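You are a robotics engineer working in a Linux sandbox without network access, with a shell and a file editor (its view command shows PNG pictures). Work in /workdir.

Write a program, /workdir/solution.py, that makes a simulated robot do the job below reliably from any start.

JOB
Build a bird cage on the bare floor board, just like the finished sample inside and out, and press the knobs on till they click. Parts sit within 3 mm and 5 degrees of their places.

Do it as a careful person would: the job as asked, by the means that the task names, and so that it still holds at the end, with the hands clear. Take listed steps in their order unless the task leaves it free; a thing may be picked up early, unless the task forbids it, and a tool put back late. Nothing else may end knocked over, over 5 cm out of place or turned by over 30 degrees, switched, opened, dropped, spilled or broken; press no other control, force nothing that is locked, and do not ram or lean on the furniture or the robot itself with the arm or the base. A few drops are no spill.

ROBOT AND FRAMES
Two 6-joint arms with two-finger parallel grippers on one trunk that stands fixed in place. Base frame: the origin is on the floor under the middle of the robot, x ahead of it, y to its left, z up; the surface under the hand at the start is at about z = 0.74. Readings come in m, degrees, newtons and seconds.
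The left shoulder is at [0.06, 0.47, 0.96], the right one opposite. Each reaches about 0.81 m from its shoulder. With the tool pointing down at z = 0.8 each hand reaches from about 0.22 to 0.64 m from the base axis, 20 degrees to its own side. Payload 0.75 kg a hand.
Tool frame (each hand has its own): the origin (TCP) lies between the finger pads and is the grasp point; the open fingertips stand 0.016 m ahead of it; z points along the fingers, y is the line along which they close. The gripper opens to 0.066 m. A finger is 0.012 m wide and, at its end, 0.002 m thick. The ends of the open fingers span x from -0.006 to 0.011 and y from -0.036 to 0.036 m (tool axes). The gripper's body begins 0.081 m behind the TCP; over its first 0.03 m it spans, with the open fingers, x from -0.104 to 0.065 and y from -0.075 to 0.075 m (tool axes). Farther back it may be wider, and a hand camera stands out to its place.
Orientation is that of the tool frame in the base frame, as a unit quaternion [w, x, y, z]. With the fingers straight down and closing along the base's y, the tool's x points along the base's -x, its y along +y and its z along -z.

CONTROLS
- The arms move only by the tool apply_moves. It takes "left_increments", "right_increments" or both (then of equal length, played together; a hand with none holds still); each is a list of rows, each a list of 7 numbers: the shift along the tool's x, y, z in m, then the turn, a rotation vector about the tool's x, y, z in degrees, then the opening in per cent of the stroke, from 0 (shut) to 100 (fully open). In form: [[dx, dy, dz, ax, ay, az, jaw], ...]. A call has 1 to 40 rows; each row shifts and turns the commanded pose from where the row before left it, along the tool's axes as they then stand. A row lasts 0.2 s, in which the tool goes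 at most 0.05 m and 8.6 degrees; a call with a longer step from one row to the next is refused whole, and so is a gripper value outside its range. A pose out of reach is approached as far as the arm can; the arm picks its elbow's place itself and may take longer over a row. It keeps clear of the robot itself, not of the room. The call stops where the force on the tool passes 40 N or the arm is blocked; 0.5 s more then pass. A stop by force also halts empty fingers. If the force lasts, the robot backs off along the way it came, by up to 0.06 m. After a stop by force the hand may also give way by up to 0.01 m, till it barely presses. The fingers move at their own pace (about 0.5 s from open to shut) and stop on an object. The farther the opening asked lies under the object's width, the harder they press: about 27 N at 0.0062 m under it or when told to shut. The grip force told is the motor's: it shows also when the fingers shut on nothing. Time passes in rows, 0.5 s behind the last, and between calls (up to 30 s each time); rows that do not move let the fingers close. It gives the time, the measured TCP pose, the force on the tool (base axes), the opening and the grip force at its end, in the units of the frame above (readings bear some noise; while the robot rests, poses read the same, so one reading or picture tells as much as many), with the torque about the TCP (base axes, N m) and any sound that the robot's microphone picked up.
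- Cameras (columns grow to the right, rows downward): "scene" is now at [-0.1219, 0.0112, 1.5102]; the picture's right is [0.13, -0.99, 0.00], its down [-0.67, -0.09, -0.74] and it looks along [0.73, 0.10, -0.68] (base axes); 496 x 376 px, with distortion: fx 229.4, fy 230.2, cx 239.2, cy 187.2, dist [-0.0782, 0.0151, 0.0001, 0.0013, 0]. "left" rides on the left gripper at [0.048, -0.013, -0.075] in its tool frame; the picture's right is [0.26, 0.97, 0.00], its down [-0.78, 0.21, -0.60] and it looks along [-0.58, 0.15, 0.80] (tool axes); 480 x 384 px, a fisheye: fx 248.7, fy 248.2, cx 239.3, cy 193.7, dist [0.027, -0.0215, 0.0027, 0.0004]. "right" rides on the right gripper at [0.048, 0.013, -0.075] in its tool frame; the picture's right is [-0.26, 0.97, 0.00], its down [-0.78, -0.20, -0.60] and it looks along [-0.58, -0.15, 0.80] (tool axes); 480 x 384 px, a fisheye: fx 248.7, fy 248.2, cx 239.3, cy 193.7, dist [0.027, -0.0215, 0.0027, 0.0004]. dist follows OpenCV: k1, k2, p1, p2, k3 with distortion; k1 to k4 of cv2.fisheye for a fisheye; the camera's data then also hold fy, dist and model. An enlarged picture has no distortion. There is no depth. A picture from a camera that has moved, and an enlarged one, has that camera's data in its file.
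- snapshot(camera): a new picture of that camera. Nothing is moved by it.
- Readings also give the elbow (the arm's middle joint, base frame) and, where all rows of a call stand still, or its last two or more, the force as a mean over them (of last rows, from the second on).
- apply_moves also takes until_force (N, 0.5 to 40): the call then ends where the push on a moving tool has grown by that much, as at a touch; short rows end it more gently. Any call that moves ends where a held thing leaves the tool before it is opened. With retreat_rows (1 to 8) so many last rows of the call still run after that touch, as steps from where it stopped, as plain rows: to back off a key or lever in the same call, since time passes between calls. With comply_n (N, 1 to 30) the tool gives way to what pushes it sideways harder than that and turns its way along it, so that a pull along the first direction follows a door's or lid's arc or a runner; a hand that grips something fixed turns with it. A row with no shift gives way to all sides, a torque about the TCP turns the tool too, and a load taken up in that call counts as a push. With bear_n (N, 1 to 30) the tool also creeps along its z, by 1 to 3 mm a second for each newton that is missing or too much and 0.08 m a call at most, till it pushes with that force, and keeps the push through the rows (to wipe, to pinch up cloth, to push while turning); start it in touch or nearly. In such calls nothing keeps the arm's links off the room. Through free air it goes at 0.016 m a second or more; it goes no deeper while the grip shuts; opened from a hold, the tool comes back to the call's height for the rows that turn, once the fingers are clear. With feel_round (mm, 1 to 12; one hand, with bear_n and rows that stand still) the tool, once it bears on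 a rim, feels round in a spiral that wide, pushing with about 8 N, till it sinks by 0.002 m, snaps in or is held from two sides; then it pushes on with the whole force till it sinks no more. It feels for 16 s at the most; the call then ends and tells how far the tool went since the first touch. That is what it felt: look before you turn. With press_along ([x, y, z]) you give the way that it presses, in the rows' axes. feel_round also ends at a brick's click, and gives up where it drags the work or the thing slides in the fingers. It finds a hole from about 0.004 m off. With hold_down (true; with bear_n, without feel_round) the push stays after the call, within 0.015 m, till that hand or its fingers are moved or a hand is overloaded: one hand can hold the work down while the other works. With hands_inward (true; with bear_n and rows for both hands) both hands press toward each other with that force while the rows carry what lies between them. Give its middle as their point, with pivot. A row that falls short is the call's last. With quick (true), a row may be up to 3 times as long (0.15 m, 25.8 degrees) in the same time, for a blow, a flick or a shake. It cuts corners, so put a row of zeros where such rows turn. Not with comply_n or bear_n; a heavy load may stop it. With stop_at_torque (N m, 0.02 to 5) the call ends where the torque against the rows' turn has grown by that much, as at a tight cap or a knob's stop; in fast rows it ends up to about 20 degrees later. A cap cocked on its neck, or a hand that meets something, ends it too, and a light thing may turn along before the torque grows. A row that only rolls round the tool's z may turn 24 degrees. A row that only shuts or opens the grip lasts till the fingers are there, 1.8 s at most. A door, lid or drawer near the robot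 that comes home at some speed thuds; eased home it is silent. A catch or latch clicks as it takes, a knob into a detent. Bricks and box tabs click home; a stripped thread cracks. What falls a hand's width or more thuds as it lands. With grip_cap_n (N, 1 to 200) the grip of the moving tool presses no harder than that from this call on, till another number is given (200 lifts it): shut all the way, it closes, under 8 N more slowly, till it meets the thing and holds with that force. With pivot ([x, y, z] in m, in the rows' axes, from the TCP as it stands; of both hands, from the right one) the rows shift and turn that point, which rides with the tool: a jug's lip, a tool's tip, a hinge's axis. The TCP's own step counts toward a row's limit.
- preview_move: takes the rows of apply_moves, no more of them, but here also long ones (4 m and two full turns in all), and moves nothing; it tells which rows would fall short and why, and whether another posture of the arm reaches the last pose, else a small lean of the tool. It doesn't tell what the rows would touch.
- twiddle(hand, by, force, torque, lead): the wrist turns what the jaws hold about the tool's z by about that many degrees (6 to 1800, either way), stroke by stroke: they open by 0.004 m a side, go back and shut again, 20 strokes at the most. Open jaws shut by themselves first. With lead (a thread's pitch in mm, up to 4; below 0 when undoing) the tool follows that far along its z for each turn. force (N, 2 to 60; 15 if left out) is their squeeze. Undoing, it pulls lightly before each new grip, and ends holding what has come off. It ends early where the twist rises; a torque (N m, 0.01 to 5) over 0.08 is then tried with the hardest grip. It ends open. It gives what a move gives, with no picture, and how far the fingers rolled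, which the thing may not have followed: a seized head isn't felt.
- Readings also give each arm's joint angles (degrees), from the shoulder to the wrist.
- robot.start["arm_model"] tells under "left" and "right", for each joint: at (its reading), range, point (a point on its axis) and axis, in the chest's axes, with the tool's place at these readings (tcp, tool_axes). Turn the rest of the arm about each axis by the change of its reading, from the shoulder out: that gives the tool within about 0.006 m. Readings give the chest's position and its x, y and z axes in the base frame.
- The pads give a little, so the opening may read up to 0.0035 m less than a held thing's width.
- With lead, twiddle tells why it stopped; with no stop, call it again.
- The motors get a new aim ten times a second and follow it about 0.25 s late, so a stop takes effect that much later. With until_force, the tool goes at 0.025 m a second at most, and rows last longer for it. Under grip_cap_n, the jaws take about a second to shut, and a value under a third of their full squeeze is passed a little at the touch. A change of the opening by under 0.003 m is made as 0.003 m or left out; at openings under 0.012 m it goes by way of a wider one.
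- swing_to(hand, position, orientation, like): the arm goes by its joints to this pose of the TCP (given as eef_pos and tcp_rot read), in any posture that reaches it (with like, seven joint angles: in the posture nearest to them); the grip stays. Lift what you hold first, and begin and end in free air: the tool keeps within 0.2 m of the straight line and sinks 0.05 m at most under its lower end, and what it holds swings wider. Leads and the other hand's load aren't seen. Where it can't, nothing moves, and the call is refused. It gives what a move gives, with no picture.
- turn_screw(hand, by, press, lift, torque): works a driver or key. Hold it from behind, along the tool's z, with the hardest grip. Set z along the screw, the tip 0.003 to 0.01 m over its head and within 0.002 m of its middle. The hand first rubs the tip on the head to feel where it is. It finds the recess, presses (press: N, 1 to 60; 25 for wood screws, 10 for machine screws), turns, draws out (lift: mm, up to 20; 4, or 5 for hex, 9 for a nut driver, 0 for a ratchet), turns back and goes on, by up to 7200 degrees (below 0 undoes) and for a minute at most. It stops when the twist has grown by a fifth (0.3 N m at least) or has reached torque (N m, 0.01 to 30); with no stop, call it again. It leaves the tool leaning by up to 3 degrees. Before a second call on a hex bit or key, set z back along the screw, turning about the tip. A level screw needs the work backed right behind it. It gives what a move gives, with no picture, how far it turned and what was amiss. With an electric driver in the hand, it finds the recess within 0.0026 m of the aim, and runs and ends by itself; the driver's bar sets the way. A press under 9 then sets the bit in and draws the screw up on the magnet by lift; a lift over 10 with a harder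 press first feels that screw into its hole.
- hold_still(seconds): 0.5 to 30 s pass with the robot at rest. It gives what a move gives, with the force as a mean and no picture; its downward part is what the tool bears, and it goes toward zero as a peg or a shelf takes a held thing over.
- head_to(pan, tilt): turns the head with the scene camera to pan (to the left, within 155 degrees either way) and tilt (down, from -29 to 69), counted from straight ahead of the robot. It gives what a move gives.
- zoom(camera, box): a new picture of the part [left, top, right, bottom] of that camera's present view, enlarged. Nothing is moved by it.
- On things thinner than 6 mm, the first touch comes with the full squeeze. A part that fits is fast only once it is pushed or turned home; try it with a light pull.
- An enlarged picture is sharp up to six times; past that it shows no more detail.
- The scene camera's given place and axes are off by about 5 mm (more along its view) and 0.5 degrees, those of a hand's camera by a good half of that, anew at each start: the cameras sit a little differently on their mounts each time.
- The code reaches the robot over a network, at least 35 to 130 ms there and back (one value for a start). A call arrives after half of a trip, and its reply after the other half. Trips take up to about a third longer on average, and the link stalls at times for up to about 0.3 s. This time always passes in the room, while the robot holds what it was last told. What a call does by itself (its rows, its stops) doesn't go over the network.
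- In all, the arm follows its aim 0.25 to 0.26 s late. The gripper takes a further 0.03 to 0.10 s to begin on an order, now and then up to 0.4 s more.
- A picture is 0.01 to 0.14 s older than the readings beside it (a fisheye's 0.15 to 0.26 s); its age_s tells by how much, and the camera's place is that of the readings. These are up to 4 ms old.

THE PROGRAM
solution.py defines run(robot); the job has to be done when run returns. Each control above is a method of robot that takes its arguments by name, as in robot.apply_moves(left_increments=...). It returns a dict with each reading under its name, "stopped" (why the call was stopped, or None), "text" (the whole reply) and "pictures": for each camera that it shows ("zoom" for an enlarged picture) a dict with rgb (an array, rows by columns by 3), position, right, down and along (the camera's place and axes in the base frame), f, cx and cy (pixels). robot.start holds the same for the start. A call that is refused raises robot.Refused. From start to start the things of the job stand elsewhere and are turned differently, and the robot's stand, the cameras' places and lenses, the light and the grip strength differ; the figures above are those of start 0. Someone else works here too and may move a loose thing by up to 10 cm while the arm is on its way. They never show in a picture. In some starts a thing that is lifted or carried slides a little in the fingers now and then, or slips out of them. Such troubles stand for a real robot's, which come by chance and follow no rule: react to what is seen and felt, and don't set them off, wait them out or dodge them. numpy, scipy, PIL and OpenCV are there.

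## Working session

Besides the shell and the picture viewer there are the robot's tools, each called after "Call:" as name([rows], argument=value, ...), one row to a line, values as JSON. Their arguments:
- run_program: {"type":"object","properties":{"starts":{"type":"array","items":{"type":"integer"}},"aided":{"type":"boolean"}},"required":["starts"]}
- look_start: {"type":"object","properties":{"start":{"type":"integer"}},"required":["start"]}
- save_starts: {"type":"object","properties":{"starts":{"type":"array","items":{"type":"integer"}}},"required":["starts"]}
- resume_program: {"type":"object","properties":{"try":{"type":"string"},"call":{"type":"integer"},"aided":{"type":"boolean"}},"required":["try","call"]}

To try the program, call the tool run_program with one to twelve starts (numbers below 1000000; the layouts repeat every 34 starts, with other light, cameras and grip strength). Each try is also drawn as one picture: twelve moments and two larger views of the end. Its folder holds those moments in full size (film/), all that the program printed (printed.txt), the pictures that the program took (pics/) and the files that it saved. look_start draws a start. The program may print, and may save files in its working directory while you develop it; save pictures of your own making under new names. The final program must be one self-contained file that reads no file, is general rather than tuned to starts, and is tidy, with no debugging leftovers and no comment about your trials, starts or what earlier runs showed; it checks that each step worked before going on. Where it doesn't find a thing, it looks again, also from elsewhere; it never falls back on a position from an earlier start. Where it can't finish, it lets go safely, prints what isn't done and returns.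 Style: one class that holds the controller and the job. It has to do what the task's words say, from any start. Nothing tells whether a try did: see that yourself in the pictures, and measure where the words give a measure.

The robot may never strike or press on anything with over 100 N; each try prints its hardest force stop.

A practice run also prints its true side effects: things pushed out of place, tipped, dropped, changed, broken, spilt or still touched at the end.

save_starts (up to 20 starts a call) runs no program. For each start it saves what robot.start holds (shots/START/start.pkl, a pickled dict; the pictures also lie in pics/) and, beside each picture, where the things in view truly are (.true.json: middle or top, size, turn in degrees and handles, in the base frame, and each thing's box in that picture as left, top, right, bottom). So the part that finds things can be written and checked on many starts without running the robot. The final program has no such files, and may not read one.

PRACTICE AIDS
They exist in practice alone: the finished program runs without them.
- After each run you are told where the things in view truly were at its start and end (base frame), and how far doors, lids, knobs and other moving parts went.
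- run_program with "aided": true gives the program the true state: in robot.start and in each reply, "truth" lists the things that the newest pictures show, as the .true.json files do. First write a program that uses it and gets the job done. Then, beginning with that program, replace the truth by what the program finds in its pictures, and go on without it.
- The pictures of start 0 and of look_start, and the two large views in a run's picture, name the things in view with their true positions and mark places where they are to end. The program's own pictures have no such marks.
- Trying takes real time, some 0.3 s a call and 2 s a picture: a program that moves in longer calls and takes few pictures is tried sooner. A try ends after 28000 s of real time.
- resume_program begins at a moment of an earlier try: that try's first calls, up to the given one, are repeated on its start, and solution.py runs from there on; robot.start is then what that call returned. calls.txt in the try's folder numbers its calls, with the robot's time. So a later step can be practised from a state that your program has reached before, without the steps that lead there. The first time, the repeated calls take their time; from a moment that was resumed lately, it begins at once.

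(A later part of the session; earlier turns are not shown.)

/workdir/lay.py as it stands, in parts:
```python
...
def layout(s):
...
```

Call:
run_program(starts=[208,209,210,211,212,213,214,215,216,217,218,219])

```text
start 208: the program ran to its end; ended at 1403 s after 1006 calls; force stops 0; side effects: none; picture: runs/055_start208/film.png
truly, at the start (base frame, m): cage floor board middle [0.573, 0.055, 0.75], turned -10.0 degrees; cage post middle [0.345, -0.129, 0.84], turned -88.0 degrees; cage post middle [0.347, -0.179, 0.84], turned -88.0 degrees; cage post middle [0.349, -0.229, 0.84], turned -88.0 degrees; cage post middle [0.351, -0.279, 0.84], turned -88.0 degrees; short cage wall middle [0.491, 0.38, 0.822], turned -87.0 degrees; short cage wall middle [0.561, 0.384, 0.822], turned -87.0 degrees; cage door wall middle [0.63, 0.387, 0.822], turned -87.0 degrees; long cage wall middle [0.7, 0.39, 0.822], turned -87.0 degrees; bird perch middle [0.343, -0.079, 0.788], turned -88.0 degrees; seed cup middle [0.45, -0.419, 0.756], turned 116.0 degrees; cage roof middle [0.56, -0.192, 0.76], turned -177.0 degrees; corner knob middle [0.421, 0.295, 0.75], turned 26.0 degrees; corner knob middle [0.545, 0.242, 0.75], turned 44.0 degrees; corner knob middle [0.376, 0.204, 0.75], turned -15.0 degrees; corner knob middle [0.599, 0.211, 0.75], turned 27.0 degrees
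truly, at the end (base frame, m): cage floor board middle [0.425, 0.074, 0.75], turned -4.0 degrees; cage post middle [0.539, 0.143, 0.84], turned -4.0 degrees; cage post middle [0.529, 0.007, 0.841], turned 86.0 degrees; cage post middle [0.323, 0.158, 0.841], turned 85.0 degrees; cage post middle [0.313, 0.023, 0.84], turned -4.0 degrees; short cage wall middle [0.318, 0.091, 0.834], turned -94.0 degrees; short cage wall middle [0.534, 0.075, 0.834], turned -94.0 degrees; cage door wall middle [0.421, 0.015, 0.834], turned -4.0 degrees; long cage wall middle [0.431, 0.151, 0.834], turned -4.0 degrees; bird perch middle [0.381, 0.086, 0.788], turned -4.0 degrees; seed cup middle [0.477, 0.078, 0.762], turned 87.0 degrees; cage roof middle [0.426, 0.083, 0.931], turned 176.0 degrees; corner knob middle [0.313, 0.023, 0.932], turned -177.0 degrees; corner knob middle [0.529, 0.007, 0.932], turned -159.0 degrees; corner knob middle [0.539, 0.143, 0.932], turned 100.0 degrees; corner knob middle [0.323, 0.159, 0.932], turned -139.0 degrees
the knob 4 has moved
the door wall 3 of the wall rack doesn't go into its grooves
the knob 3 has moved
The cage is built.

start 209: the program ran to its end; ended at 1197 s after 843 calls; force stops 0; side effects: none; picture: runs/055_start209/film.png
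truly, at the start (base frame, m): cage floor board middle [0.478, -0.083, 0.75], turned -88.0 degrees; cage post middle [0.324, -0.339, 0.84], turned -96.0 degrees; cage post middle [0.319, -0.389, 0.84], turned -96.0 degrees; cage post middle [0.314, -0.439, 0.84], turned -96.0 degrees; cage post middle [0.309, -0.488, 0.84], turned -96.0 degrees; short cage wall middle [0.42, 0.226, 0.822], turned -84.0 degrees; short cage wall middle [0.489, 0.233, 0.822], turned -84.0 degrees; cage door wall middle [0.559, 0.24, 0.822], turned -84.0 degrees; long cage wall middle [0.629, 0.247, 0.822], turned -84.0 degrees; bird perch middle [0.329, -0.289, 0.788], turned -96.0 degrees; seed cup middle [0.445, -0.408, 0.756], turned 150.0 degrees; cage roof middle [0.601, -0.403, 0.76], turned -91.0 degrees; corner knob middle [0.336, 0.008, 0.75], turned 119.0 degrees; corner knob middle [0.28, 0.109, 0.75], turned 152.0 degrees; corner knob middle [0.305, -0.101, 0.75], turned -80.0 degrees; corner knob middle [0.642, -0.1, 0.75], turned -47.0 degrees
truly, at the end (base frame, m): cage floor board middle [0.366, -0.005, 0.75], turned -106.0 degrees; cage post middle [0.471, 0.077, 0.841], turned 72.0 degrees; cage post middle [0.341, 0.115, 0.84], turned -17.0 degrees; cage post middle [0.279, -0.092, 0.84], turned -108.0 degrees; cage post middle [0.41, -0.131, 0.84], turned -16.0 degrees; short cage wall middle [0.406, 0.096, 0.834], turned -17.0 degrees; short cage wall middle [0.344, -0.111, 0.834], turned -17.0 degrees; cage door wall middle [0.31, 0.012, 0.834], turned -107.0 degrees; long cage wall middle [0.44, -0.027, 0.834], turned -106.0 degrees; bird perch middle [0.388, 0.036, 0.788], turned 74.0 degrees; seed cup middle [0.361, -0.057, 0.762], turned -156.0 degrees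; cage roof middle [0.375, -0.008, 0.931], turned -106.0 degrees; corner knob middle [0.41, -0.131, 0.932], turned 165.0 degrees; corner knob middle [0.341, 0.115, 0.932], turned 66.0 degrees; corner knob middle [0.279, -0.092, 0.932], turned 137.0 degrees; corner knob middle [0.471, 0.077, 0.932], turned -134.0 degrees
The cage is built.

start 210: the program ran to its end; ended at 1289 s after 959 calls; force stops 0; side effects: none; picture: runs/055_start210/film.png
truly, at the start (base frame, m): cage floor board middle [0.562, 0.059, 0.75], turned -61.0 degrees; cage post middle [0.367, -0.203, 0.84], turned -93.0 degrees; cage post middle [0.364, -0.253, 0.84], turned -93.0 degrees; cage post middle [0.361, -0.303, 0.84], turned -93.0 degrees; cage post middle [0.359, -0.353, 0.84], turned -93.0 degrees; short cage wall middle [0.421, 0.427, 0.822], turned -111.0 degrees; short cage wall middle [0.486, 0.401, 0.822], turned -111.0 degrees; cage door wall middle [0.551, 0.375, 0.822], turned -111.0 degrees; long cage wall middle [0.616, 0.35, 0.822], turned -111.0 degrees; bird perch middle [0.369, -0.153, 0.788], turned -93.0 degrees; seed cup middle [0.376, -0.024, 0.756], turned 23.0 degrees; cage roof middle [0.655, -0.38, 0.76], turned 111.0 degrees; corner knob middle [0.306, -0.052, 0.75], turned 169.0 degrees; corner knob middle [0.49, -0.178, 0.75], turned 143.0 degrees; corner knob middle [0.39, 0.152, 0.75], turned -95.0 degrees; corner knob middle [0.36, 0.219, 0.75], turned -127.0 degrees
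truly, at the end (base frame, m): cage floor board middle [0.432, -0.007, 0.75], turned -46.0 degrees; cage post middle [0.563, -0.032, 0.84], turned 44.0 degrees; cage post middle [0.413, 0.124, 0.84], turned 46.0 degrees; cage post middle [0.464, -0.126, 0.84], turned -47.0 degrees; cage post middle [0.314, 0.03, 0.84], turned -46.0 degrees; short cage wall middle [0.364, 0.077, 0.834], turned -136.0 degrees; short cage wall middle [0.513, -0.078, 0.834], turned 44.0 degrees; cage door wall middle [0.39, -0.048, 0.834], turned -46.0 degrees; long cage wall middle [0.488, 0.046, 0.834], turned 134.0 degrees; bird perch middle [0.407, 0.032, 0.788], turned -46.0 degrees; seed cup middle [0.475, -0.037, 0.762], turned -32.0 degrees; cage roof middle [0.438, -0.001, 0.931], turned 134.0 degrees; corner knob middle [0.464, -0.126, 0.932], turned -88.0 degrees; corner knob middle [0.563, -0.032, 0.932], turned -150.0 degrees; corner knob middle [0.413, 0.124, 0.932], turned 22.0 degrees; corner knob middle [0.314, 0.03, 0.932], turned -150.0 degrees
The cage is built.

start 211: the program ran to its end; ended at 1227 s after 833 calls; force stops 0; side effects: none; picture: runs/055_start211/film.png
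truly, at the start (base frame, m): cage floor board middle [0.526, 0.108, 0.75], turned -6.0 degrees; cage post middle [0.413, -0.106, 0.84], turned -89.0 degrees; cage post middle [0.414, -0.155, 0.84], turned -89.0 degrees; cage post middle [0.415, -0.205, 0.84], turned -89.0 degrees; cage post middle [0.415, -0.255, 0.84], turned -89.0 degrees; short cage wall middle [0.362, 0.391, 0.822], turned -91.0 degrees; short cage wall middle [0.432, 0.39, 0.822], turned -91.0 degrees; cage door wall middle [0.502, 0.39, 0.822], turned -91.0 degrees; long cage wall middle [0.572, 0.389, 0.822], turned -91.0 degrees; bird perch middle [0.413, -0.056, 0.788], turned -89.0 degrees; seed cup middle [0.318, 0.031, 0.756], turned 64.0 degrees; cage roof middle [0.649, -0.135, 0.76], turned 167.0 degrees; corner knob middle [0.698, 0.253, 0.75], turned -30.0 degrees; corner knob middle [0.319, 0.093, 0.75], turned 74.0 degrees; corner knob middle [0.332, 0.232, 0.75], turned 4.0 degrees; corner knob middle [0.341, -0.154, 0.75], turned -34.0 degrees
truly, at the end (base frame, m): cage floor board middle [0.434, 0.085, 0.75], turned 0.0 degrees; cage post middle [0.542, 0.162, 0.84], turned -90.0 degrees; cage post middle [0.542, 0.026, 0.841], turned 0.0 degrees; cage post middle [0.326, 0.026, 0.84], turned -90.0 degrees; cage post middle [0.326, 0.162, 0.84], turned -90.0 degrees; short cage wall middle [0.326, 0.094, 0.834], turned -90.0 degrees; short cage wall middle [0.542, 0.094, 0.834], turned 90.0 degrees; cage door wall middle [0.433, 0.026, 0.834], turned -180.0 degrees; long cage wall middle [0.434, 0.162, 0.834], turned 0.0 degrees; bird perch middle [0.389, 0.094, 0.788], turned 0.0 degrees; seed cup middle [0.487, 0.094, 0.762], turned -19.0 degrees; cage roof middle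 [0.434, 0.094, 0.931], turned 180.0 degrees; corner knob middle [0.542, 0.026, 0.932], turned 146.0 degrees; corner knob middle [0.326, 0.162, 0.932], turned 54.0 degrees; corner knob middle [0.542, 0.162, 0.932], turned 99.0 degrees; corner knob middle [0.326, 0.026, 0.932], turned 167.0 degrees
The cage is built.

start 212: the program ran to its end; ended at 1126 s after 802 calls; force stops 0; side effects: none; picture: runs/055_start212/film.png
truly, at the start (base frame, m): cage floor board middle [0.495, -0.002, 0.75], turned -92.0 degrees; cage post middle [0.331, -0.351, 0.84], turned -89.0 degrees; cage post middle [0.332, -0.401, 0.84], turned -89.0 degrees; cage post middle [0.333, -0.451, 0.84], turned -89.0 degrees; cage post middle [0.334, -0.501, 0.84], turned -89.0 degrees; short cage wall middle [0.328, 0.266, 0.822], turned -86.0 degrees; short cage wall middle [0.398, 0.271, 0.822], turned -86.0 degrees; cage door wall middle [0.468, 0.275, 0.822], turned -86.0 degrees; long cage wall middle [0.538, 0.28, 0.822], turned -86.0 degrees; bird perch middle [0.33, -0.301, 0.788], turned -89.0 degrees; seed cup middle [0.273, -0.153, 0.756], turned -13.0 degrees; cage roof middle [0.569, -0.39, 0.76], turned 157.0 degrees; corner knob middle [0.34, 0.138, 0.75], turned 65.0 degrees; corner knob middle [0.503, -0.172, 0.75], turned -137.0 degrees; corner knob middle [0.302, 0.054, 0.75], turned -45.0 degrees; corner knob middle [0.419, -0.229, 0.75], turned -169.0 degrees
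truly, at the end (base frame, m): cage floor board middle [0.366, -0.002, 0.75], turned -5.0 degrees; cage post middle [0.481, 0.064, 0.841], turned 85.0 degrees; cage post middle [0.468, -0.071, 0.84], turned -6.0 degrees; cage post middle [0.253, -0.051, 0.84], turned -95.0 degrees; cage post middle [0.265, 0.084, 0.84], turned -5.0 degrees; short cage wall middle [0.475, -0.003, 0.834], turned 85.0 degrees; short cage wall middle [0.26, 0.017, 0.834], turned -95.0 degrees; cage door wall middle [0.36, -0.061, 0.834], turned -5.0 degrees; long cage wall middle [0.373, 0.074, 0.834], turned -5.0 degrees; bird perch middle [0.322, 0.01, 0.788], turned -5.0 degrees; seed cup middle [0.419, 0.002, 0.762], turned -115.0 degrees; cage roof middle [0.367, 0.007, 0.931], turned 175.0 degrees; corner knob middle [0.265, 0.084, 0.932], turned -167.0 degrees; corner knob middle [0.253, -0.051, 0.932], turned 177.0 degrees; corner knob middle [0.48, 0.064, 0.932], turned 90.0 degrees; corner knob middle [0.468, -0.071, 0.932], turned -67.0 degrees
the board isn't where it was
The cage is built.

start 213: the program ran to its end; ended at 1531 s after 1070 calls; force stops 0; side effects: none; picture: runs/055_start213/film.png
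truly, at the start (base frame, m): cage floor board middle [0.561, 0.058, 0.75], turned 29.0 degrees; cage post middle [0.405, -0.19, 0.84], turned -88.0 degrees; cage post middle [0.407, -0.239, 0.84], turned -88.0 degrees; cage post middle [0.409, -0.289, 0.84], turned -88.0 degrees; cage post middle [0.411, -0.339, 0.84], turned -88.0 degrees; short cage wall middle [0.494, 0.386, 0.822], turned -96.0 degrees; short cage wall middle [0.564, 0.379, 0.822], turned -96.0 degrees; cage door wall middle [0.633, 0.372, 0.822], turned -96.0 degrees; long cage wall middle [0.703, 0.365, 0.822], turned -96.0 degrees; bird perch middle [0.403, -0.14, 0.788], turned -88.0 degrees; seed cup middle [0.328, -0.197, 0.756], turned -28.0 degrees; cage roof middle [0.637, -0.245, 0.76], turned -31.0 degrees; corner knob middle [0.404, 0.377, 0.75], turned -61.0 degrees; corner knob middle [0.331, 0.155, 0.75], turned -129.0 degrees; corner knob middle [0.334, 0.056, 0.75], turned -49.0 degrees; corner knob middle [0.487, 0.233, 0.75], turned 34.0 degrees
truly, at the end (base frame, m): cage floor board middle [0.435, 0.029, 0.75], turned 26.0 degrees; cage post middle [0.498, 0.145, 0.84], turned 26.0 degrees; cage post middle [0.559, 0.024, 0.84], turned 26.0 degrees; cage post middle [0.364, -0.072, 0.84], turned -64.0 degrees; cage post middle [0.304, 0.05, 0.84], turned -153.0 degrees; short cage wall middle [0.334, -0.011, 0.834], turned -63.0 degrees; short cage wall middle [0.528, 0.084, 0.834], turned 116.0 degrees; cage door wall middle [0.462, -0.024, 0.834], turned -154.0 degrees; long cage wall middle [0.401, 0.098, 0.834], turned 26.0 degrees; bird perch middle [0.391, 0.017, 0.788], turned 26.0 degrees; seed cup middle [0.478, 0.059, 0.762], turned 26.0 degrees; cage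 roof middle [0.431, 0.037, 0.931], turned 26.0 degrees; corner knob middle [0.559, 0.024, 0.932], turned 60.0 degrees; corner knob middle [0.364, -0.072, 0.932], turned -13.0 degrees; corner knob middle [0.304, 0.05, 0.932], turned -127.0 degrees; corner knob middle [0.498, 0.145, 0.932], turned 74.0 degrees
the fingers missed the knob 3
the knob 3 isn't where it was
the long wall 4 of the wall rack doesn't go into its grooves
The cage is built.

start 214: the program ran to its end; ended at 231 s after 98 calls; force stops 0; side effects: none; picture: runs/055_start214/film.png
truly, at the start (base frame, m): cage floor board middle [0.551, 0.069, 0.75], turned -89.0 degrees; cage post middle [0.45, -0.169, 0.84], turned -87.0 degrees; cage post middle [0.452, -0.219, 0.84], turned -87.0 degrees; cage post middle [0.455, -0.269, 0.84], turned -87.0 degrees; cage post middle [0.458, -0.319, 0.84], turned -87.0 degrees; short cage wall middle [0.489, 0.406, 0.822], turned -75.0 degrees; short cage wall middle [0.557, 0.424, 0.822], turned -75.0 degrees; cage door wall middle [0.625, 0.442, 0.822], turned -75.0 degrees; long cage wall middle [0.692, 0.461, 0.822], turned -75.0 degrees; bird perch middle [0.447, -0.12, 0.788], turned -87.0 degrees; seed cup middle [0.371, -0.249, 0.756], turned 102.0 degrees; cage roof middle [0.681, -0.204, 0.76], turned 15.0 degrees; corner knob middle [0.592, 0.294, 0.75], turned -61.0 degrees; corner knob middle [0.376, -0.169, 0.75], turned -22.0 degrees; corner knob middle [0.384, -0.068, 0.75], turned -72.0 degrees; corner knob middle [0.501, 0.262, 0.75], turned 20.0 degrees
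truly, at the end (base frame, m): cage floor board middle [0.606, 0.027, 0.75], turned -89.0 degrees; cage post middle [0.45, -0.169, 0.84], turned -87.0 degrees; cage post middle [0.452, -0.219, 0.84], turned -87.0 degrees; cage post middle [0.455, -0.269, 0.84], turned -87.0 degrees; cage post middle [0.458, -0.319, 0.84], turned -87.0 degrees; short cage wall middle [0.489, 0.406, 0.822], turned -75.0 degrees; short cage wall middle [0.557, 0.424, 0.822], turned -75.0 degrees; cage door wall middle [0.625, 0.442, 0.822], turned -75.0 degrees; long cage wall middle [0.692, 0.461, 0.822], turned -75.0 degrees; bird perch middle [0.447, -0.12, 0.788], turned -87.0 degrees; seed cup middle [0.371, -0.249, 0.756], turned 102.0 degrees; cage roof middle [0.681, -0.204, 0.76], turned 15.0 degrees; corner knob middle [0.592, 0.294, 0.75], turned -61.0 degrees; corner knob middle [0.376, -0.169, 0.75], turned -22.0 degrees; corner knob middle [0.384, -0.068, 0.75], turned -72.0 degrees; corner knob middle [0.501, 0.262, 0.75], turned 20.0 degrees
the board isn't where it was
the board can't be dragged within reach
the board can't be dragged within reach
the board can't be dragged within reach
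the board can't be dragged within reach
the board can't be dragged within reach
the board can't be dragged within reach
the board can't be dragged within reach
the board can't be dragged within reach
the board can't be dragged within reach
the board can't be dragged within reach
the board can't be dragged within reach
the board can't be dragged within reach
the board can't be dragged within reach
the board can't be dragged within reach
the board can't be dragged within reach
the board can't be dragged within reach
Not done: a perch isn't in its place; a cup isn't in its place; a post isn't in its place; a post isn't in its place; a post isn't in its place; a post isn't in its place; a short wall isn't in its place; a short wall isn't in its place; a door wall isn't in its place; a long wall isn't in its place; a roof isn't in its place; a knob isn't in its place; a knob isn't in its place; a knob isn't in its place; a knob isn't in its place

start 215: the program ran to its end; ended at 1447 s after 1180 calls; force stops 0; side effects: none; picture: runs/055_start215/film.png
truly, at the start (base frame, m): cage floor board middle [0.553, 0.139, 0.75], turned 90.0 degrees; cage post middle [0.392, -0.193, 0.84], turned -100.0 degrees; cage post middle [0.383, -0.242, 0.84], turned -100.0 degrees; cage post middle [0.374, -0.292, 0.84], turned -100.0 degrees; cage post middle [0.365, -0.341, 0.84], turned -100.0 degrees; short cage wall middle [0.389, 0.368, 0.822], turned -67.0 degrees; short cage wall middle [0.453, 0.396, 0.822], turned -67.0 degrees; cage door wall middle [0.517, 0.424, 0.822], turned -67.0 degrees; long cage wall middle [0.582, 0.451, 0.822], turned -67.0 degrees; bird perch middle [0.401, -0.144, 0.788], turned -100.0 degrees; seed cup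 middle [0.329, 0.166, 0.756], turned 64.0 degrees; cage roof middle [0.626, -0.175, 0.76], turned 90.0 degrees; corner knob middle [0.356, 0.251, 0.75], turned 63.0 degrees; corner knob middle [0.457, -0.038, 0.75], turned 144.0 degrees; corner knob middle [0.371, 0.021, 0.75], turned 7.0 degrees; corner knob middle [0.304, 0.315, 0.75], turned -117.0 degrees
truly, at the end (base frame, m): cage floor board middle [0.362, 0.056, 0.75], turned 75.0 degrees; cage post middle [0.447, 0.145, 0.84], turned -15.0 degrees; cage post middle [0.259, -0.028, 0.84], turned 165.0 degrees; cage post middle [0.315, 0.18, 0.84], turned 165.0 degrees; cage post middle [0.39, -0.064, 0.841], turned -105.0 degrees; short cage wall middle [0.325, -0.046, 0.834], turned 165.0 degrees; short cage wall middle [0.381, 0.163, 0.834], turned -15.0 degrees; cage door wall middle [0.419, 0.041, 0.834], turned 75.0 degrees; long cage wall middle [0.287, 0.076, 0.834], turned -105.0 degrees; bird perch middle [0.341, 0.015, 0.788], turned -105.0 degrees; seed cup middle [0.367, 0.108, 0.762], turned 15.0 degrees; cage roof middle [0.353, 0.058, 0.931], turned 75.0 degrees; corner knob middle [0.315, 0.18, 0.932], turned 64.0 degrees; corner knob middle [0.259, -0.028, 0.932], turned 142.0 degrees; corner knob middle [0.39, -0.065, 0.932], turned -67.0 degrees; corner knob middle [0.447, 0.145, 0.932], turned 57.0 degrees
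the door wall 3 of the wall rack doesn't go into its grooves
the short wall 1 of the wall rack doesn't go into its grooves
The cage is built.

start 216: the program ran to its end; ended at 1339 s after 924 calls; force stops 0; side effects: none; picture: runs/055_start216/film.png
truly, at the start (base frame, m): cage floor board middle [0.546, 0.034, 0.75], turned -5.0 degrees; cage post middle [0.399, -0.266, 0.84], turned -82.0 degrees; cage post middle [0.406, -0.315, 0.84], turned -82.0 degrees; cage post middle [0.412, -0.365, 0.84], turned -82.0 degrees; cage post middle [0.419, -0.415, 0.84], turned -82.0 degrees; short cage wall middle [0.491, 0.313, 0.822], turned -81.0 degrees; short cage wall middle [0.56, 0.324, 0.822], turned -81.0 degrees; cage door wall middle [0.629, 0.335, 0.822], turned -81.0 degrees; long cage wall middle [0.698, 0.345, 0.822], turned -81.0 degrees; bird perch middle [0.392, -0.216, 0.788], turned -82.0 degrees; seed cup middle [0.316, -0.415, 0.756], turned -137.0 degrees; cage roof middle [0.66, -0.299, 0.76], turned 2.0 degrees; corner knob middle [0.403, 0.207, 0.75], turned 173.0 degrees; corner knob middle [0.464, 0.188, 0.75], turned -81.0 degrees; corner knob middle [0.351, 0.184, 0.75], turned -93.0 degrees; corner knob middle [0.381, -0.061, 0.75], turned -4.0 degrees
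truly, at the end (base frame, m): cage floor board middle [0.422, -0.022, 0.75], turned -165.0 degrees; cage post middle [0.546, -0.068, 0.84], turned 14.0 degrees; cage post middle [0.51, 0.063, 0.84], turned 16.0 degrees; cage post middle [0.338, -0.125, 0.84], turned -164.0 degrees; cage post middle [0.302, 0.006, 0.84], turned 14.0 degrees; short cage wall middle [0.528, -0.002, 0.834], turned -75.0 degrees; short cage wall middle [0.32, -0.059, 0.834], turned -74.0 degrees; cage door wall middle [0.406, 0.035, 0.834], turned 15.0 degrees; long cage wall middle [0.442, -0.096, 0.834], turned -165.0 degrees; bird perch middle [0.467, -0.019, 0.788], turned 16.0 degrees; seed cup middle [0.374, -0.045, 0.762], turned -50.0 degrees; cage roof middle [0.424, -0.031, 0.93], turned 16.0 degrees; corner knob middle [0.338, -0.125, 0.932], turned 169.0 degrees; corner knob middle [0.51, 0.063, 0.932], turned 77.0 degrees; corner knob middle [0.302, 0.006, 0.932], turned -165.0 degrees; corner knob middle [0.546, -0.068, 0.932], turned -65.0 degrees
The cage is built.

start 217: the program ran to its end; ended at 1338 s after 895 calls; force stops 0; side effects: none; picture: runs/055_start217/film.png
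truly, at the start (base frame, m): cage floor board middle [0.476, 0.06, 0.75], turned -92.0 degrees; cage post middle [0.415, -0.184, 0.84], turned -88.0 degrees; cage post middle [0.416, -0.234, 0.84], turned -88.0 degrees; cage post middle [0.418, -0.284, 0.84], turned -88.0 degrees; cage post middle [0.419, -0.334, 0.84], turned -88.0 degrees; short cage wall middle [0.4, 0.427, 0.822], turned -123.0 degrees; short cage wall middle [0.459, 0.388, 0.822], turned -123.0 degrees; cage door wall middle [0.517, 0.35, 0.822], turned -123.0 degrees; long cage wall middle [0.575, 0.311, 0.822], turned -123.0 degrees; bird perch middle [0.413, -0.135, 0.788], turned -88.0 degrees; seed cup middle [0.317, -0.244, 0.756], turned -161.0 degrees; cage roof middle [0.637, -0.332, 0.76], turned 20.0 degrees; corner knob middle [0.631, 0.1, 0.75], turned -143.0 degrees; corner knob middle [0.34, 0.011, 0.75], turned -44.0 degrees; corner knob middle [0.331, 0.123, 0.75], turned -167.0 degrees; corner knob middle [0.335, -0.328, 0.75], turned 6.0 degrees
truly, at the end (base frame, m): cage floor board middle [0.36, 0.05, 0.75], turned -90.0 degrees; cage post middle [0.301, 0.159, 0.84], turned 0.0 degrees; cage post middle [0.3, -0.058, 0.841], turned -90.0 degrees; cage post middle [0.437, -0.058, 0.84], turned 0.0 degrees; cage post middle [0.437, 0.159, 0.84], turned -90.0 degrees; short cage wall middle [0.369, -0.058, 0.834], turned 0.0 degrees; short cage wall middle [0.369, 0.158, 0.834], turned -180.0 degrees; cage door wall middle [0.301, 0.05, 0.834], turned 90.0 degrees; long cage wall middle [0.437, 0.051, 0.834], turned 90.0 degrees; bird perch middle [0.369, 0.095, 0.788], turned -90.0 degrees; seed cup middle [0.369, -0.002, 0.762], turned 136.0 degrees; cage roof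 middle [0.368, 0.051, 0.931], turned 90.0 degrees; corner knob middle [0.301, 0.159, 0.932], turned 48.0 degrees; corner knob middle [0.3, -0.058, 0.932], turned -155.0 degrees; corner knob middle [0.437, 0.159, 0.932], turned 71.0 degrees; corner knob middle [0.437, -0.058, 0.932], turned -59.0 degrees
The cage is built.

start 218: the program ran to its end; ended at 1242 s after 853 calls; force stops 0; side effects: none; picture: runs/055_start218/film.png
truly, at the start (base frame, m): cage floor board middle [0.468, 0.063, 0.75], turned -88.0 degrees; cage post middle [0.357, -0.253, 0.84], turned -80.0 degrees; cage post middle [0.365, -0.302, 0.84], turned -80.0 degrees; cage post middle [0.374, -0.352, 0.84], turned -80.0 degrees; cage post middle [0.382, -0.401, 0.84], turned -80.0 degrees; short cage wall middle [0.326, 0.391, 0.822], turned -91.0 degrees; short cage wall middle [0.396, 0.39, 0.822], turned -91.0 degrees; cage door wall middle [0.466, 0.39, 0.822], turned -91.0 degrees; long cage wall middle [0.536, 0.389, 0.822], turned -91.0 degrees; bird perch middle [0.348, -0.204, 0.788], turned -80.0 degrees; seed cup middle [0.611, 0.018, 0.756], turned -24.0 degrees; cage roof middle [0.57, -0.236, 0.76], turned -99.0 degrees; corner knob middle [0.385, 0.229, 0.75], turned 134.0 degrees; corner knob middle [0.272, 0.309, 0.75], turned -53.0 degrees; corner knob middle [0.285, 0.159, 0.75], turned -165.0 degrees; corner knob middle [0.327, 0.025, 0.75], turned -170.0 degrees
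truly, at the end (base frame, m): cage floor board middle [0.349, -0.004, 0.75], turned -106.0 degrees; cage post middle [0.453, 0.079, 0.84], turned 74.0 degrees; cage post middle [0.322, 0.116, 0.84], turned -16.0 degrees; cage post middle [0.263, -0.092, 0.841], turned -106.0 degrees; cage post middle [0.394, -0.129, 0.84], turned -108.0 degrees; short cage wall middle [0.328, -0.11, 0.834], turned 164.0 degrees; short cage wall middle [0.388, 0.098, 0.834], turned -16.0 degrees; cage door wall middle [0.293, 0.013, 0.834], turned -106.0 degrees; long cage wall middle [0.423, -0.024, 0.834], turned 74.0 degrees; bird perch middle [0.37, 0.037, 0.788], turned 74.0 degrees; seed cup middle [0.343, -0.056, 0.762], turned -30.0 degrees; cage roof middle [0.358, -0.006, 0.931], turned -106.0 degrees; corner knob middle [0.453, 0.079, 0.932], turned 57.0 degrees; corner knob middle [0.394, -0.129, 0.932], turned 133.0 degrees; corner knob middle [0.263, -0.091, 0.932], turned 155.0 degrees; corner knob middle [0.322, 0.116, 0.932], turned 53.0 degrees
The cage is built.

start 219: the program ran to its end; ended at 1245 s after 854 calls; force stops 0; side effects: none; picture: runs/055_start219/film.png
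truly, at the start (base frame, m): cage floor board middle [0.551, 0.019, 0.75], turned -167.0 degrees; cage post middle [0.36, -0.216, 0.84], turned -77.0 degrees; cage post middle [0.372, -0.265, 0.84], turned -77.0 degrees; cage post middle [0.383, -0.314, 0.84], turned -77.0 degrees; cage post middle [0.395, -0.362, 0.84], turned -77.0 degrees; short cage wall middle [0.399, 0.386, 0.822], turned -91.0 degrees; short cage wall middle [0.469, 0.384, 0.822], turned -91.0 degrees; cage door wall middle [0.539, 0.383, 0.822], turned -91.0 degrees; long cage wall middle [0.608, 0.381, 0.822], turned -91.0 degrees; bird perch middle [0.349, -0.168, 0.788], turned -77.0 degrees; seed cup middle [0.345, -0.03, 0.756], turned -41.0 degrees; cage roof middle [0.622, -0.307, 0.76], turned -128.0 degrees; corner knob middle [0.375, 0.039, 0.75], turned 170.0 degrees; corner knob middle [0.565, 0.203, 0.75], turned -171.0 degrees; corner knob middle [0.507, 0.188, 0.75], turned -71.0 degrees; corner knob middle [0.443, 0.176, 0.75], turned 179.0 degrees
truly, at the end (base frame, m): cage floor board middle [0.414, 0.022, 0.75], turned 77.0 degrees; cage post middle [0.364, 0.145, 0.841], turned 77.0 degrees; cage post middle [0.447, -0.096, 0.841], turned -14.0 degrees; cage post middle [0.314, -0.065, 0.84], turned -103.0 degrees; cage post middle [0.497, 0.114, 0.84], turned 78.0 degrees; short cage wall middle [0.43, 0.13, 0.834], turned -13.0 degrees; short cage wall middle [0.381, -0.08, 0.834], turned 167.0 degrees; cage door wall middle [0.472, 0.009, 0.834], turned -103.0 degrees; long cage wall middle [0.339, 0.04, 0.834], turned -103.0 degrees; bird perch middle [0.395, -0.02, 0.788], turned -103.0 degrees; seed cup middle [0.417, 0.075, 0.762], turned -3.0 degrees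; cage roof middle [0.406, 0.025, 0.931], turned -103.0 degrees; corner knob middle [0.364, 0.146, 0.932], turned 161.0 degrees; corner knob middle [0.314, -0.065, 0.932], turned -179.0 degrees; corner knob middle [0.447, -0.097, 0.932], turned 118.0 degrees; corner knob middle [0.497, 0.114, 0.932], turned 63.0 degrees
The cage is built.
```

View /workdir/runs/055_start214/film.png

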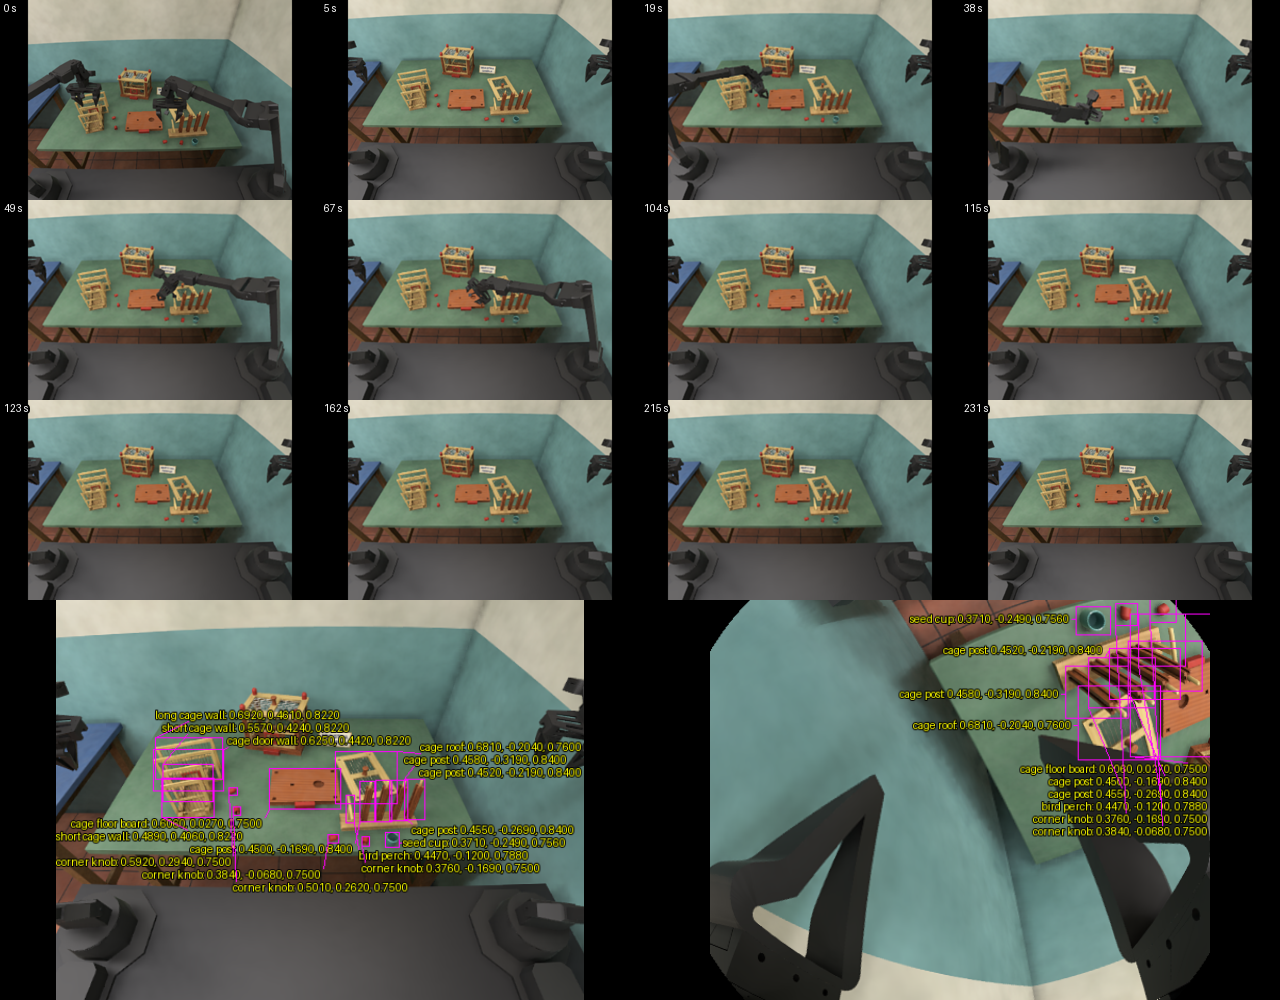

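```bash
cd /workdir; cut -c1-110 runs/055_start214/calls.txt | awk '{print $1,$2,$3,$4,$5}' | sed -n 15,60p | tr '\n' ';'; cat src/run_dev.py; sed -n 1,60p src/e_move.py
```

```text
15 11.6 s zoom ;16 12.5 s zoom ;17 13.5 s zoom ;18 14.5 s zoom ;19 18.7 s apply_moves ;20 18.8 s snapshot ;21 24.4 s apply_moves ;22 24.4 s snapshot ;23 32.5 s apply_moves ;24 32.6 s snapshot ;25 38.4 s apply_moves ;26 38.5 s snapshot ;27 43.5 s apply_moves ;28 43.6 s zoom ;29 43.7 s zoom ;30 43.8 s zoom ;31 49.3 s apply_moves ;32 49.4 s snapshot ;33 53.0 s apply_moves ;34 53.1 s snapshot ;35 58.0 s apply_moves ;36 58.1 s snapshot ;37 67.3 s apply_moves ;38 70.3 s apply_moves ;39 70.4 s snapshot ;40 75.9 s apply_moves ;41 76.0 s zoom ;42 76.0 s zoom ;43 76.2 s zoom ;44 103.6 s apply_moves ;45 109.3 s apply_moves ;46 109.4 s zoom ;47 109.4 s snapshot ;48 115.2 s apply_moves ;49 115.2 s zoom ;50 115.3 s zoom ;51 115.4 s zoom ;52 115.9 s snapshot ;53 116.6 s zoom ;54 119.7 s zoom ;55 119.8 s zoom ;56 119.9 s zoom ;57 122.9 s zoom ;58 123.0 s zoom ;59 123.1 s zoom ;60 126.7 s zoom ;def run(robot):
    if DROPS[0].isdigit():
        r = np.random.default_rng(int(np.sum(robot.start['pictures']['scene']['rgb'])))
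        DROPS[:] = r.choice([k + m for k in ('post', 'post', 'perch', 'wall', 'wall', 'cup', 'knob', 'roof') for m in ('', '^')], int(DROPS[0]), replace=False).tolist(); print('DROPS', DROPS)
    if DROPS[0] == 'walls':
        r = np.random.default_rng(int(np.sum(robot.start['pictures']['scene']['rgb'])))
        DROPS[:] = [str(k) + r.choice(('', '', '^')) for k in r.choice((1, 2, 3, 4), 2, replace=False)]; print('DROPS', DROPS)
    if CK:
        d = Dev.__new__(Dev); d.__dict__.update(pickle.loads(zlib.decompress(base64.b64decode(CK)))); d.robot = robot
        for t in d.kit + d.places + d.scenery(): t.shape = SHAPES.get(t.kind)
        [d.__dict__.setdefault(k, v) for k, v in dict(stale=False, fallen=[], pulls=0, setbacks=0).items()]
        for a in d.arms: a.__dict__.setdefault('drift', np.zeros(6)); a.__dict__.setdefault('friction', np.ones(6))
        upgrade(d); d.read(robot.start)
    else: d = Dev(robot)
    d.steps = STEPS
    try: d.build()
    except KeyboardInterrupt: pass
    except Exception:
        import traceback; traceback.print_exc(file=sys.stdout)
    print('END', sum(p.part is not None for p in d.places), 'clicked', d.clicks, 'fails', d.fails, 'cpu', round(time.process_time()))
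    pickle.dump(LOG, open('drives.pkl', 'wb'))
    d.dump('end.pkl'); print(' \n' * 900)
# ---------------------------------------------------------------- the robot at its job

class CageBuilder:
    """Controls the arms and the cameras, and builds the cage. A step that fails raises RuntimeError."""

    def __init__(self, robot):
        self.robot = robot
        self.chance = np.random.default_rng(0)
        self.belief = SimpleNamespace(frames=[], cov=np.zeros((0, 0)))
        self.arms = [self.new_arm("left", -1), self.new_arm("right", 1)]
        self.read(robot.start)
        for arm in self.arms:
            arm.camera = self.new_camera(arm.name, robot.start["pictures"][arm.name], arm.tool)
            arm.bracket = arm.camera.local.copy()
            loosen(self.belief, arm.camera, 5, 0.3)
        self.head = self.edge = self.site = None
        self.stale = True  # whether some thing's place has to be found anew
        self.things = [frame("platform", kind="platform")]  # those whose places are known
        self.kit, self.fallen, self.clicks = [], [], 0
        self.pulls = 0
        self.setbacks = 0  # steps that have failed since a part was last put in its place
        self.board = self.new_group("board", "board")
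        self.sample = self.new_group("board", "sample", DESIGN)
        self.racks = [self.new_group(kind, kind, RACKED[kind]) for kind in RACKED]
        for name in ("roof", "cup", "knob 1", "knob 2", "knob 3", "knob 4"):
            self.new_group(name.split()[0], name)
        self.parts = [thing for thing in self.kit if thing.kind in {kind for kind, *_ in DESIGN}
                      and thing.parent is not self.sample]
        for part in self.parts:
            part.rack, part.racked = part.parent, part.local.copy()
            if part.parent:
                self.seat(part, part.parent, world(part))
        self.places = [frame(kind, flat(*np.multiply(place, MM), yaw), self.board, kind) for kind, place, yaw, _ in DESIGN]
        for place, (*_, symmetry) in zip(self.places, DESIGN):
            place.symmetry, place.part, place.fast, place.tries = symmetry, None, place.kind != "knob", 0

    def new_arm(self, name, side):
        arm = SimpleNamespace(name=name, side=side, signs=np.array([side, 1, 1, side, 1, side]), seats=[], links=[],
                              mount=shift(0.06, -0.47 * side, 0.96), jaw=100.0, squeeze=200, aim=None,
                              adrift=True, held=None, grip_width=0.0, failures=0, opening=STROKE, visited=[],
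                              drift=np.zeros(6), friction=np.ones(6))
        arm.shoulder = link = frame(name + " shoulder", arm.mount)
        loosen(self.belief, link, 4, 0.35)
        for k, (axis, kind, deviation) in enumerate(zip(JOINT_AXES, LINK_KINDS, JOINT_DOUBT)):
            arm.seats.append(frame(f"{name} joint {k}", parent=link))
            link = frame(f"{name} link {k}", parent=arm.seats[-1], kind=kind)
            loosen(self.belief, link, 0, deviation * np.eye(3)[axis])
            arm.links.append(link)
        arm.tool = frame(name + " hand", TOOL, link, "hand")
        loosen(self.belief, arm.tool, 0.3, 0.06)
        arm.fingers = [frame(f"{name} finger {s}", parent=arm.tool, kind=f"finger {s}") for s in (1, -1)]
        arm.body = [link for link in arm.links if link.shape] + [arm.tool] + arm.fingers
        return arm

    def new_camera(self, name, lens, parent=None):
        camera = frame(name, parent=parent)
        put(camera, lens_pose(lens))
        camera.lens, camera.tint, camera.tints = lens, np.zeros(2), []
        self.view_of(camera, lens)
        return camera
```

```bash
cd /workdir && cat lay.py | head -60; ls shots | tr '\n' ' '; ls t*.py | tr '\n' ' '; grep -l "pinch_site\|plan_pull" *.py | tr '\n' ' '; grep -n '"board": shape\|"board"' -A8 src/b_shapes.py | head -50; grep -n "RECESS\|FEET" src/b_shapes.py | head
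```

```text
import json,pickle,numpy as np
def layout(s):
    T={}
    for c in ['scene','left','right']:
        for t in json.load(open(f'/workdir/shots/{s%34}/pics/000_{c}.true.json'))['things']:
            T[(t['name'],tuple(t['centre']))]=t
    by={}
    for (n,c),t in T.items(): by.setdefault(n,[]).append(t)
    return by
0 1 10 11 12 13 14 15 16 17 18 19 2 20 21 22 23 24 25 26 27 28 29 3 30 31 32 33 4 5 6 7 8 9 t1.py t10.py t11.py t12.py t13.py t14.py t187.py t187b.py t187c.py t2.py t3.py t4.py t5.py t6.py t7.py t8.py t9.py t_a.py t_au.py t_cons.py t_cup.py t_cup2.py t_dr.py t_e.py t_feas.py t_fing.py t_k.py t_lag.py t_lag2.py t_lag3.py t_lag4.py t_lag5.py t_last.py t_mem.py t_r.py t_s.py t_sample.py t_sim.py t_tip.py t_up.py t_w.py t_w2.py t_when.py t_x.py tab.py troom.py troom2.py final.py final_047.py final_055.py solution.py t_mem.py 97:    return {"board": shape(board), "post": shape(post, post_hull), "perch": shape(perch), "cup": shape(cup),
98-            "knob": shape(knob), "roof": shape(roof, [block(125, 83, top), block(12, 12, (0, 33))]),
99-            "short wall": wall_shape(62), "long wall": wall_shape(102), "door wall": wall_shape(102, True),
100-            "cage": shape([block(125, 85, (0, 185))]),
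101-            "post rack": shape([block(126, 30, (-20, 0), PALE, tone=0.9)]),
102-            "wall rack": shape(wall_rack, rack_base + [block(xs, 125, (0, 22)) for xs in rails]),
103-            "platform": shape([block((-300, 200), 650, (0, 835))]),
104-            "upper arm": shape([block((-30, 30), 52, (-25, 325)), block((30, 90), 45, (275, 325))]),
105-            "forearm": shape([block(28, 52, (-25, 200))]), "wrist": shape([block(28, 42, (0, 115))]),
--
123:         (("board", 20), ("post rack", 20), ("wall rack", 8), ("roof", ROOF_THICKNESS), ("cup", 0))}
124-RESTS["knob"] = shift(-KNOB_LENGTH / 2 * MM, 0, TABLE_Z + KNOB_RADIUS * MM) @ about(1, 90)
125-# How far each part may sit from its nominal pose in its holder, along and about its own axes (mm, degrees).
126-PLAY = {"post": ((0.3, 0.3, 0.1), (0.3, 0.3, 2)), "perch": ((0.3, 0.3, 0.1), (0.3, 0.3, 2)),
127-        "wall": ((0.6, 0.6, 0.1), (0.4, 0.1, 0.5)), "cup": ((0.8, 0.8, 0.1), 0), "knob": (0.6, 0.5),
128-        "roof": ((0.8, 0.8, 0.2), (0.1, 0.1, 0.5))}
129-FEET = np.array([(x, y, 0) for x, y in SOCKETS]) * MM  # what of the board has to stay over the table
130-TABLE_REACH = (1.0, 0.72)  # how far ahead and to either side things are looked for
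131-
6:PERCH_SOCKET, RECESS = (-45, 0), (52, 0)
8:KNOB_RADIUS, KNOB_LENGTH, CUP_HEIGHT, RECESS_DEPTH, GROOVE_FLOOR = 10.5, 27, 32, 14, 5.6
72:    board += [turned([(21.2, 0.01), (19.6, -1.6)], BROWN, RECESS, tone=0.7, cut=True),
73:              turned([(19.6, -1.59), (19.6, -RECESS_DEPTH)], BROWN, RECESS, tone=0.5, cut=True)]
113:DESIGN = ([("perch", (*PERCH_SOCKET, 0), 0, 180), ("cup", (*RECESS, -RECESS_DEPTH), 0, 30)]
129:FEET = np.array([(x, y, 0) for x, y in SOCKETS]) * MM  # what of the board has to stay over the table
```

```bash
cd /workdir && cat t_feas.py | head -50; sed -n 1,12p src/b_shapes.py; sed -n 64,78p src/b_shapes.py; python3 -c "
from lay import layout
L=layout(214)
for k,v in L.items(): print(k,[(t['centre'],t.get('turn') or t.get('yaw') or list(t.keys())) for t in v][:2])
"; ls runs/*/ck0[34]?.pkl | wc -l; for r in runs/*; do s=${r##*start}; [ $((s%34)) -eq 10 ] && ls $r/ck0[3-6]?.pkl 2>/dev/null; done
```

```text
from dev import *
import dev,multiprocessing as mp
LIFT={'post':.03,'perch':.03,'cup':.03,'roof':.03,'knob':.03,'short wall':.035,'long wall':.035,'door wall':.035}
def setup(s):
    d=offline(s);T=truth_things(s);d.things+=list(T.values())
    g=d.new_group('board','sample',DESIGN);put(g[0],flat(.82,world(T['board'])[1,3]+.03,.76,-102));d.things+=g
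    return d,T
def goals(B,k,early=(0,)):
    kind,place,yaw,sym=DESIGN[k]
    return np.array([shift(z=e)@B@flat(*np.multiply(place,MM),yaw+a) for e in early for a in range(0,360,sym)])
def ik_cost(d,T,Bs):
    "[boards, design] direct cost without collisions"
    out=np.zeros((len(Bs),15));picks={}
    for n,t in T.items():
        if t.kind in HANDLING:
            for a in d.arms:
                (c,),(j,)=d.stances(a,t.kind,world(t)[None],LIFT[t.kind]);ok=np.isfinite(c)
                near=[x for x in d.things if x is not t and not (x.kind==t.kind or (x.kind=='post' and t.kind=='perch') or ('wall' in (x.kind or '') and x.kind!='wall rack') )]
                c[ok]+=d.tightness(a,j[ok],HANDLING[t.kind].opening,boxes_of(near));picks[n,a.name]=c+HANDLING[t.kind].costs
    from scipy.optimize import linear_sum_assignment as lsa
    for kind in HANDLING:
        ks=[k for k in range(15) if DESIGN[k][0]==kind];ns=[n for n,t in T.items() if t.kind==kind];C=np.full((len(Bs),len(ns),len(ks)),20.)
        for a in d.arms:
            use=np.isfinite(np.min([picks[n,a.name] for n in ns],0))
            if not use.any(): continue
            for j,k in enumerate(ks):
                G=np.array([goals(B,k)[::2 if kind=='knob' else 3 if kind=='cup' else 1] for B in Bs])
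                c=d.stances(a,kind,G.reshape(-1,4,4),HANDLING[kind].hover,HANDLING[kind].tools[use])[0].reshape(len(Bs),G.shape[1],-1).min(1)
                for i,n in enumerate(ns): C[:,i,j]=np.minimum(C[:,i,j],(c+picks[n,a.name][use]).min(1))
        for b in range(len(Bs)):
            r,c=lsa(C[b]);out[b,np.array(ks)[c]]=C[b][r,c]
    return out,picks
def study(s):
    d,T=setup(s)
    P=np.array([(x,y,yaw) for x in (.375,.40,.425) for y in np.arange(-.06,.151,.035) for yaw in range(-180,180,15)])
    Bs=np.array([flat(x,y,.76,yaw) for x,y,yaw in P])
    big=[t for t in d.things if t.kind not in('knob','cup') and t.name not in('board','platform')]
    g=least_gaps(Bs[:,None]@SHAPES['board'].middles,SHAPES['board'].halves,boxes_of(big),table=False)
    front=np.min([(Bs@[x*MM,y*MM,0,1])[:,0] for x,y in SOCKETS],0)
    ok=(g>.02)&(front>.305);P,Bs=P[ok],Bs[ok]
    C,picks=ik_cost(d,T,Bs);tot=np.minimum(C,10).sum(1);b=tot.argmin()
    nop=[n for n,t in T.items() if t.kind in HANDLING and min(picks[n,a].min() for a in('left','right'))>8]
    W=world(T['wall3']);nop=[n for n in nop if n!='wall3' or 0]+(['wall3 d=%.3f'%abs((W[:3,3]-(.06,.47,0))@W[:3,1])] if 'wall3' in nop else [])
    return f'{s:2d} n={len(P):3d} {P[b]} '+' '.join('%4.1f'%c+('|' if k in(1,5,9,10) else '') for k,c in enumerate(C[b]))+' '+' '.join(nop)
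if __name__=='__main__':
    print({k:len(h.tools) for k,h in HANDLING.items()})
    with mp.Pool(2) as p:
        for l in p.imap(study,range(34)): print(l,flush=True)
# ---------------------------------------------------------------- shapes of the kit and the robot (mm)

ANY, GREEN, BROWN, PALE, RED, TEAL, DARK, ROUGH = range(8)
TABLE_Z = 0.74
SOCKETS = [(108, 68), (-108, 68), (-108, -68), (108, -68)]
PERCH_SOCKET, RECESS = (-45, 0), (52, 0)
TENON, POST_HEIGHT, PEG_TOP, WALL_HEIGHT, ROOF_THICKNESS = 13, 150, 174, 149, 8
KNOB_RADIUS, KNOB_LENGTH, CUP_HEIGHT, RECESS_DEPTH, GROOVE_FLOOR = 10.5, 27, 32, 14, 5.6


def piece(points, stuff, tone=1.0, cut=False):
    """A convex piece of a thing; with cut, a hollow in it."""
    return shape(pieces, slices + [block((-23, 32), (0, side * 28), (-73, -35))])


def all_shapes():
    board = [block(125, 85, (-20, 0), BROWN), block(35, (-103, -85), (-18.5, -1.5), RED)]
    for at in SOCKETS + [PERCH_SOCKET]:
        board += [turned([(7.3 * 2 ** 0.5, 0.01), (5.8 * 2 ** 0.5, -1.5)], BROWN, at, 4, tone=0.9, cut=True),
                  turned([(5.8 * 2 ** 0.5, -1.49), (5.8 * 2 ** 0.5, -14)], BROWN, at, 4, tone=0.3, cut=True)]
    board += [turned([(21.2, 0.01), (19.6, -1.6)], BROWN, RECESS, tone=0.7, cut=True),
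              turned([(19.6, -1.59), (19.6, -RECESS_DEPTH)], BROWN, RECESS, tone=0.5, cut=True)]
    strips = ((-10, -3.6), (3.6, 10))
    post = [block(5.6, 5.6, (-TENON, POST_HEIGHT), BROWN, tone=0.7),
            turned([(4, POST_HEIGHT), (4, PEG_TOP - 2), (2.6, PEG_TOP)], PALE)]
    post_hull = post + [block(10, 10, (0, POST_HEIGHT))]
    post += [block(xs, ys, (0, POST_HEIGHT), BROWN) for xs in strips for ys in strips]
cage floor board [([0.551, 0.069, 0.75], -89.0)]
cage post [([0.449, -0.17, 0.84], -87.0), ([0.452, -0.22, 0.84], -87.0)]
short cage wall [([0.49, 0.405, 0.822], -75.0), ([0.557, 0.424, 0.822], -75.0)]
cage door wall [([0.625, 0.442, 0.822], -75.0)]
long cage wall [([0.692, 0.46, 0.822], -75.0)]
bird perch [([0.447, -0.12, 0.788], -87.0)]
seed cup [([0.37, -0.249, 0.756], 102.0)]
cage roof [([0.681, -0.205, 0.76], 15.0)]
corner knob [([0.592, 0.293, 0.75], -61.0), ([0.376, -0.169, 0.75], -22.0)]
137
runs/022_start44/ck041.pkl
runs/022_start44/ck060.pkl
runs/028_start146/ck039.pkl
runs/028_start146/ck053.pkl
runs/043_start78/ck040.pkl
runs/043_start78/ck054.pkl
```

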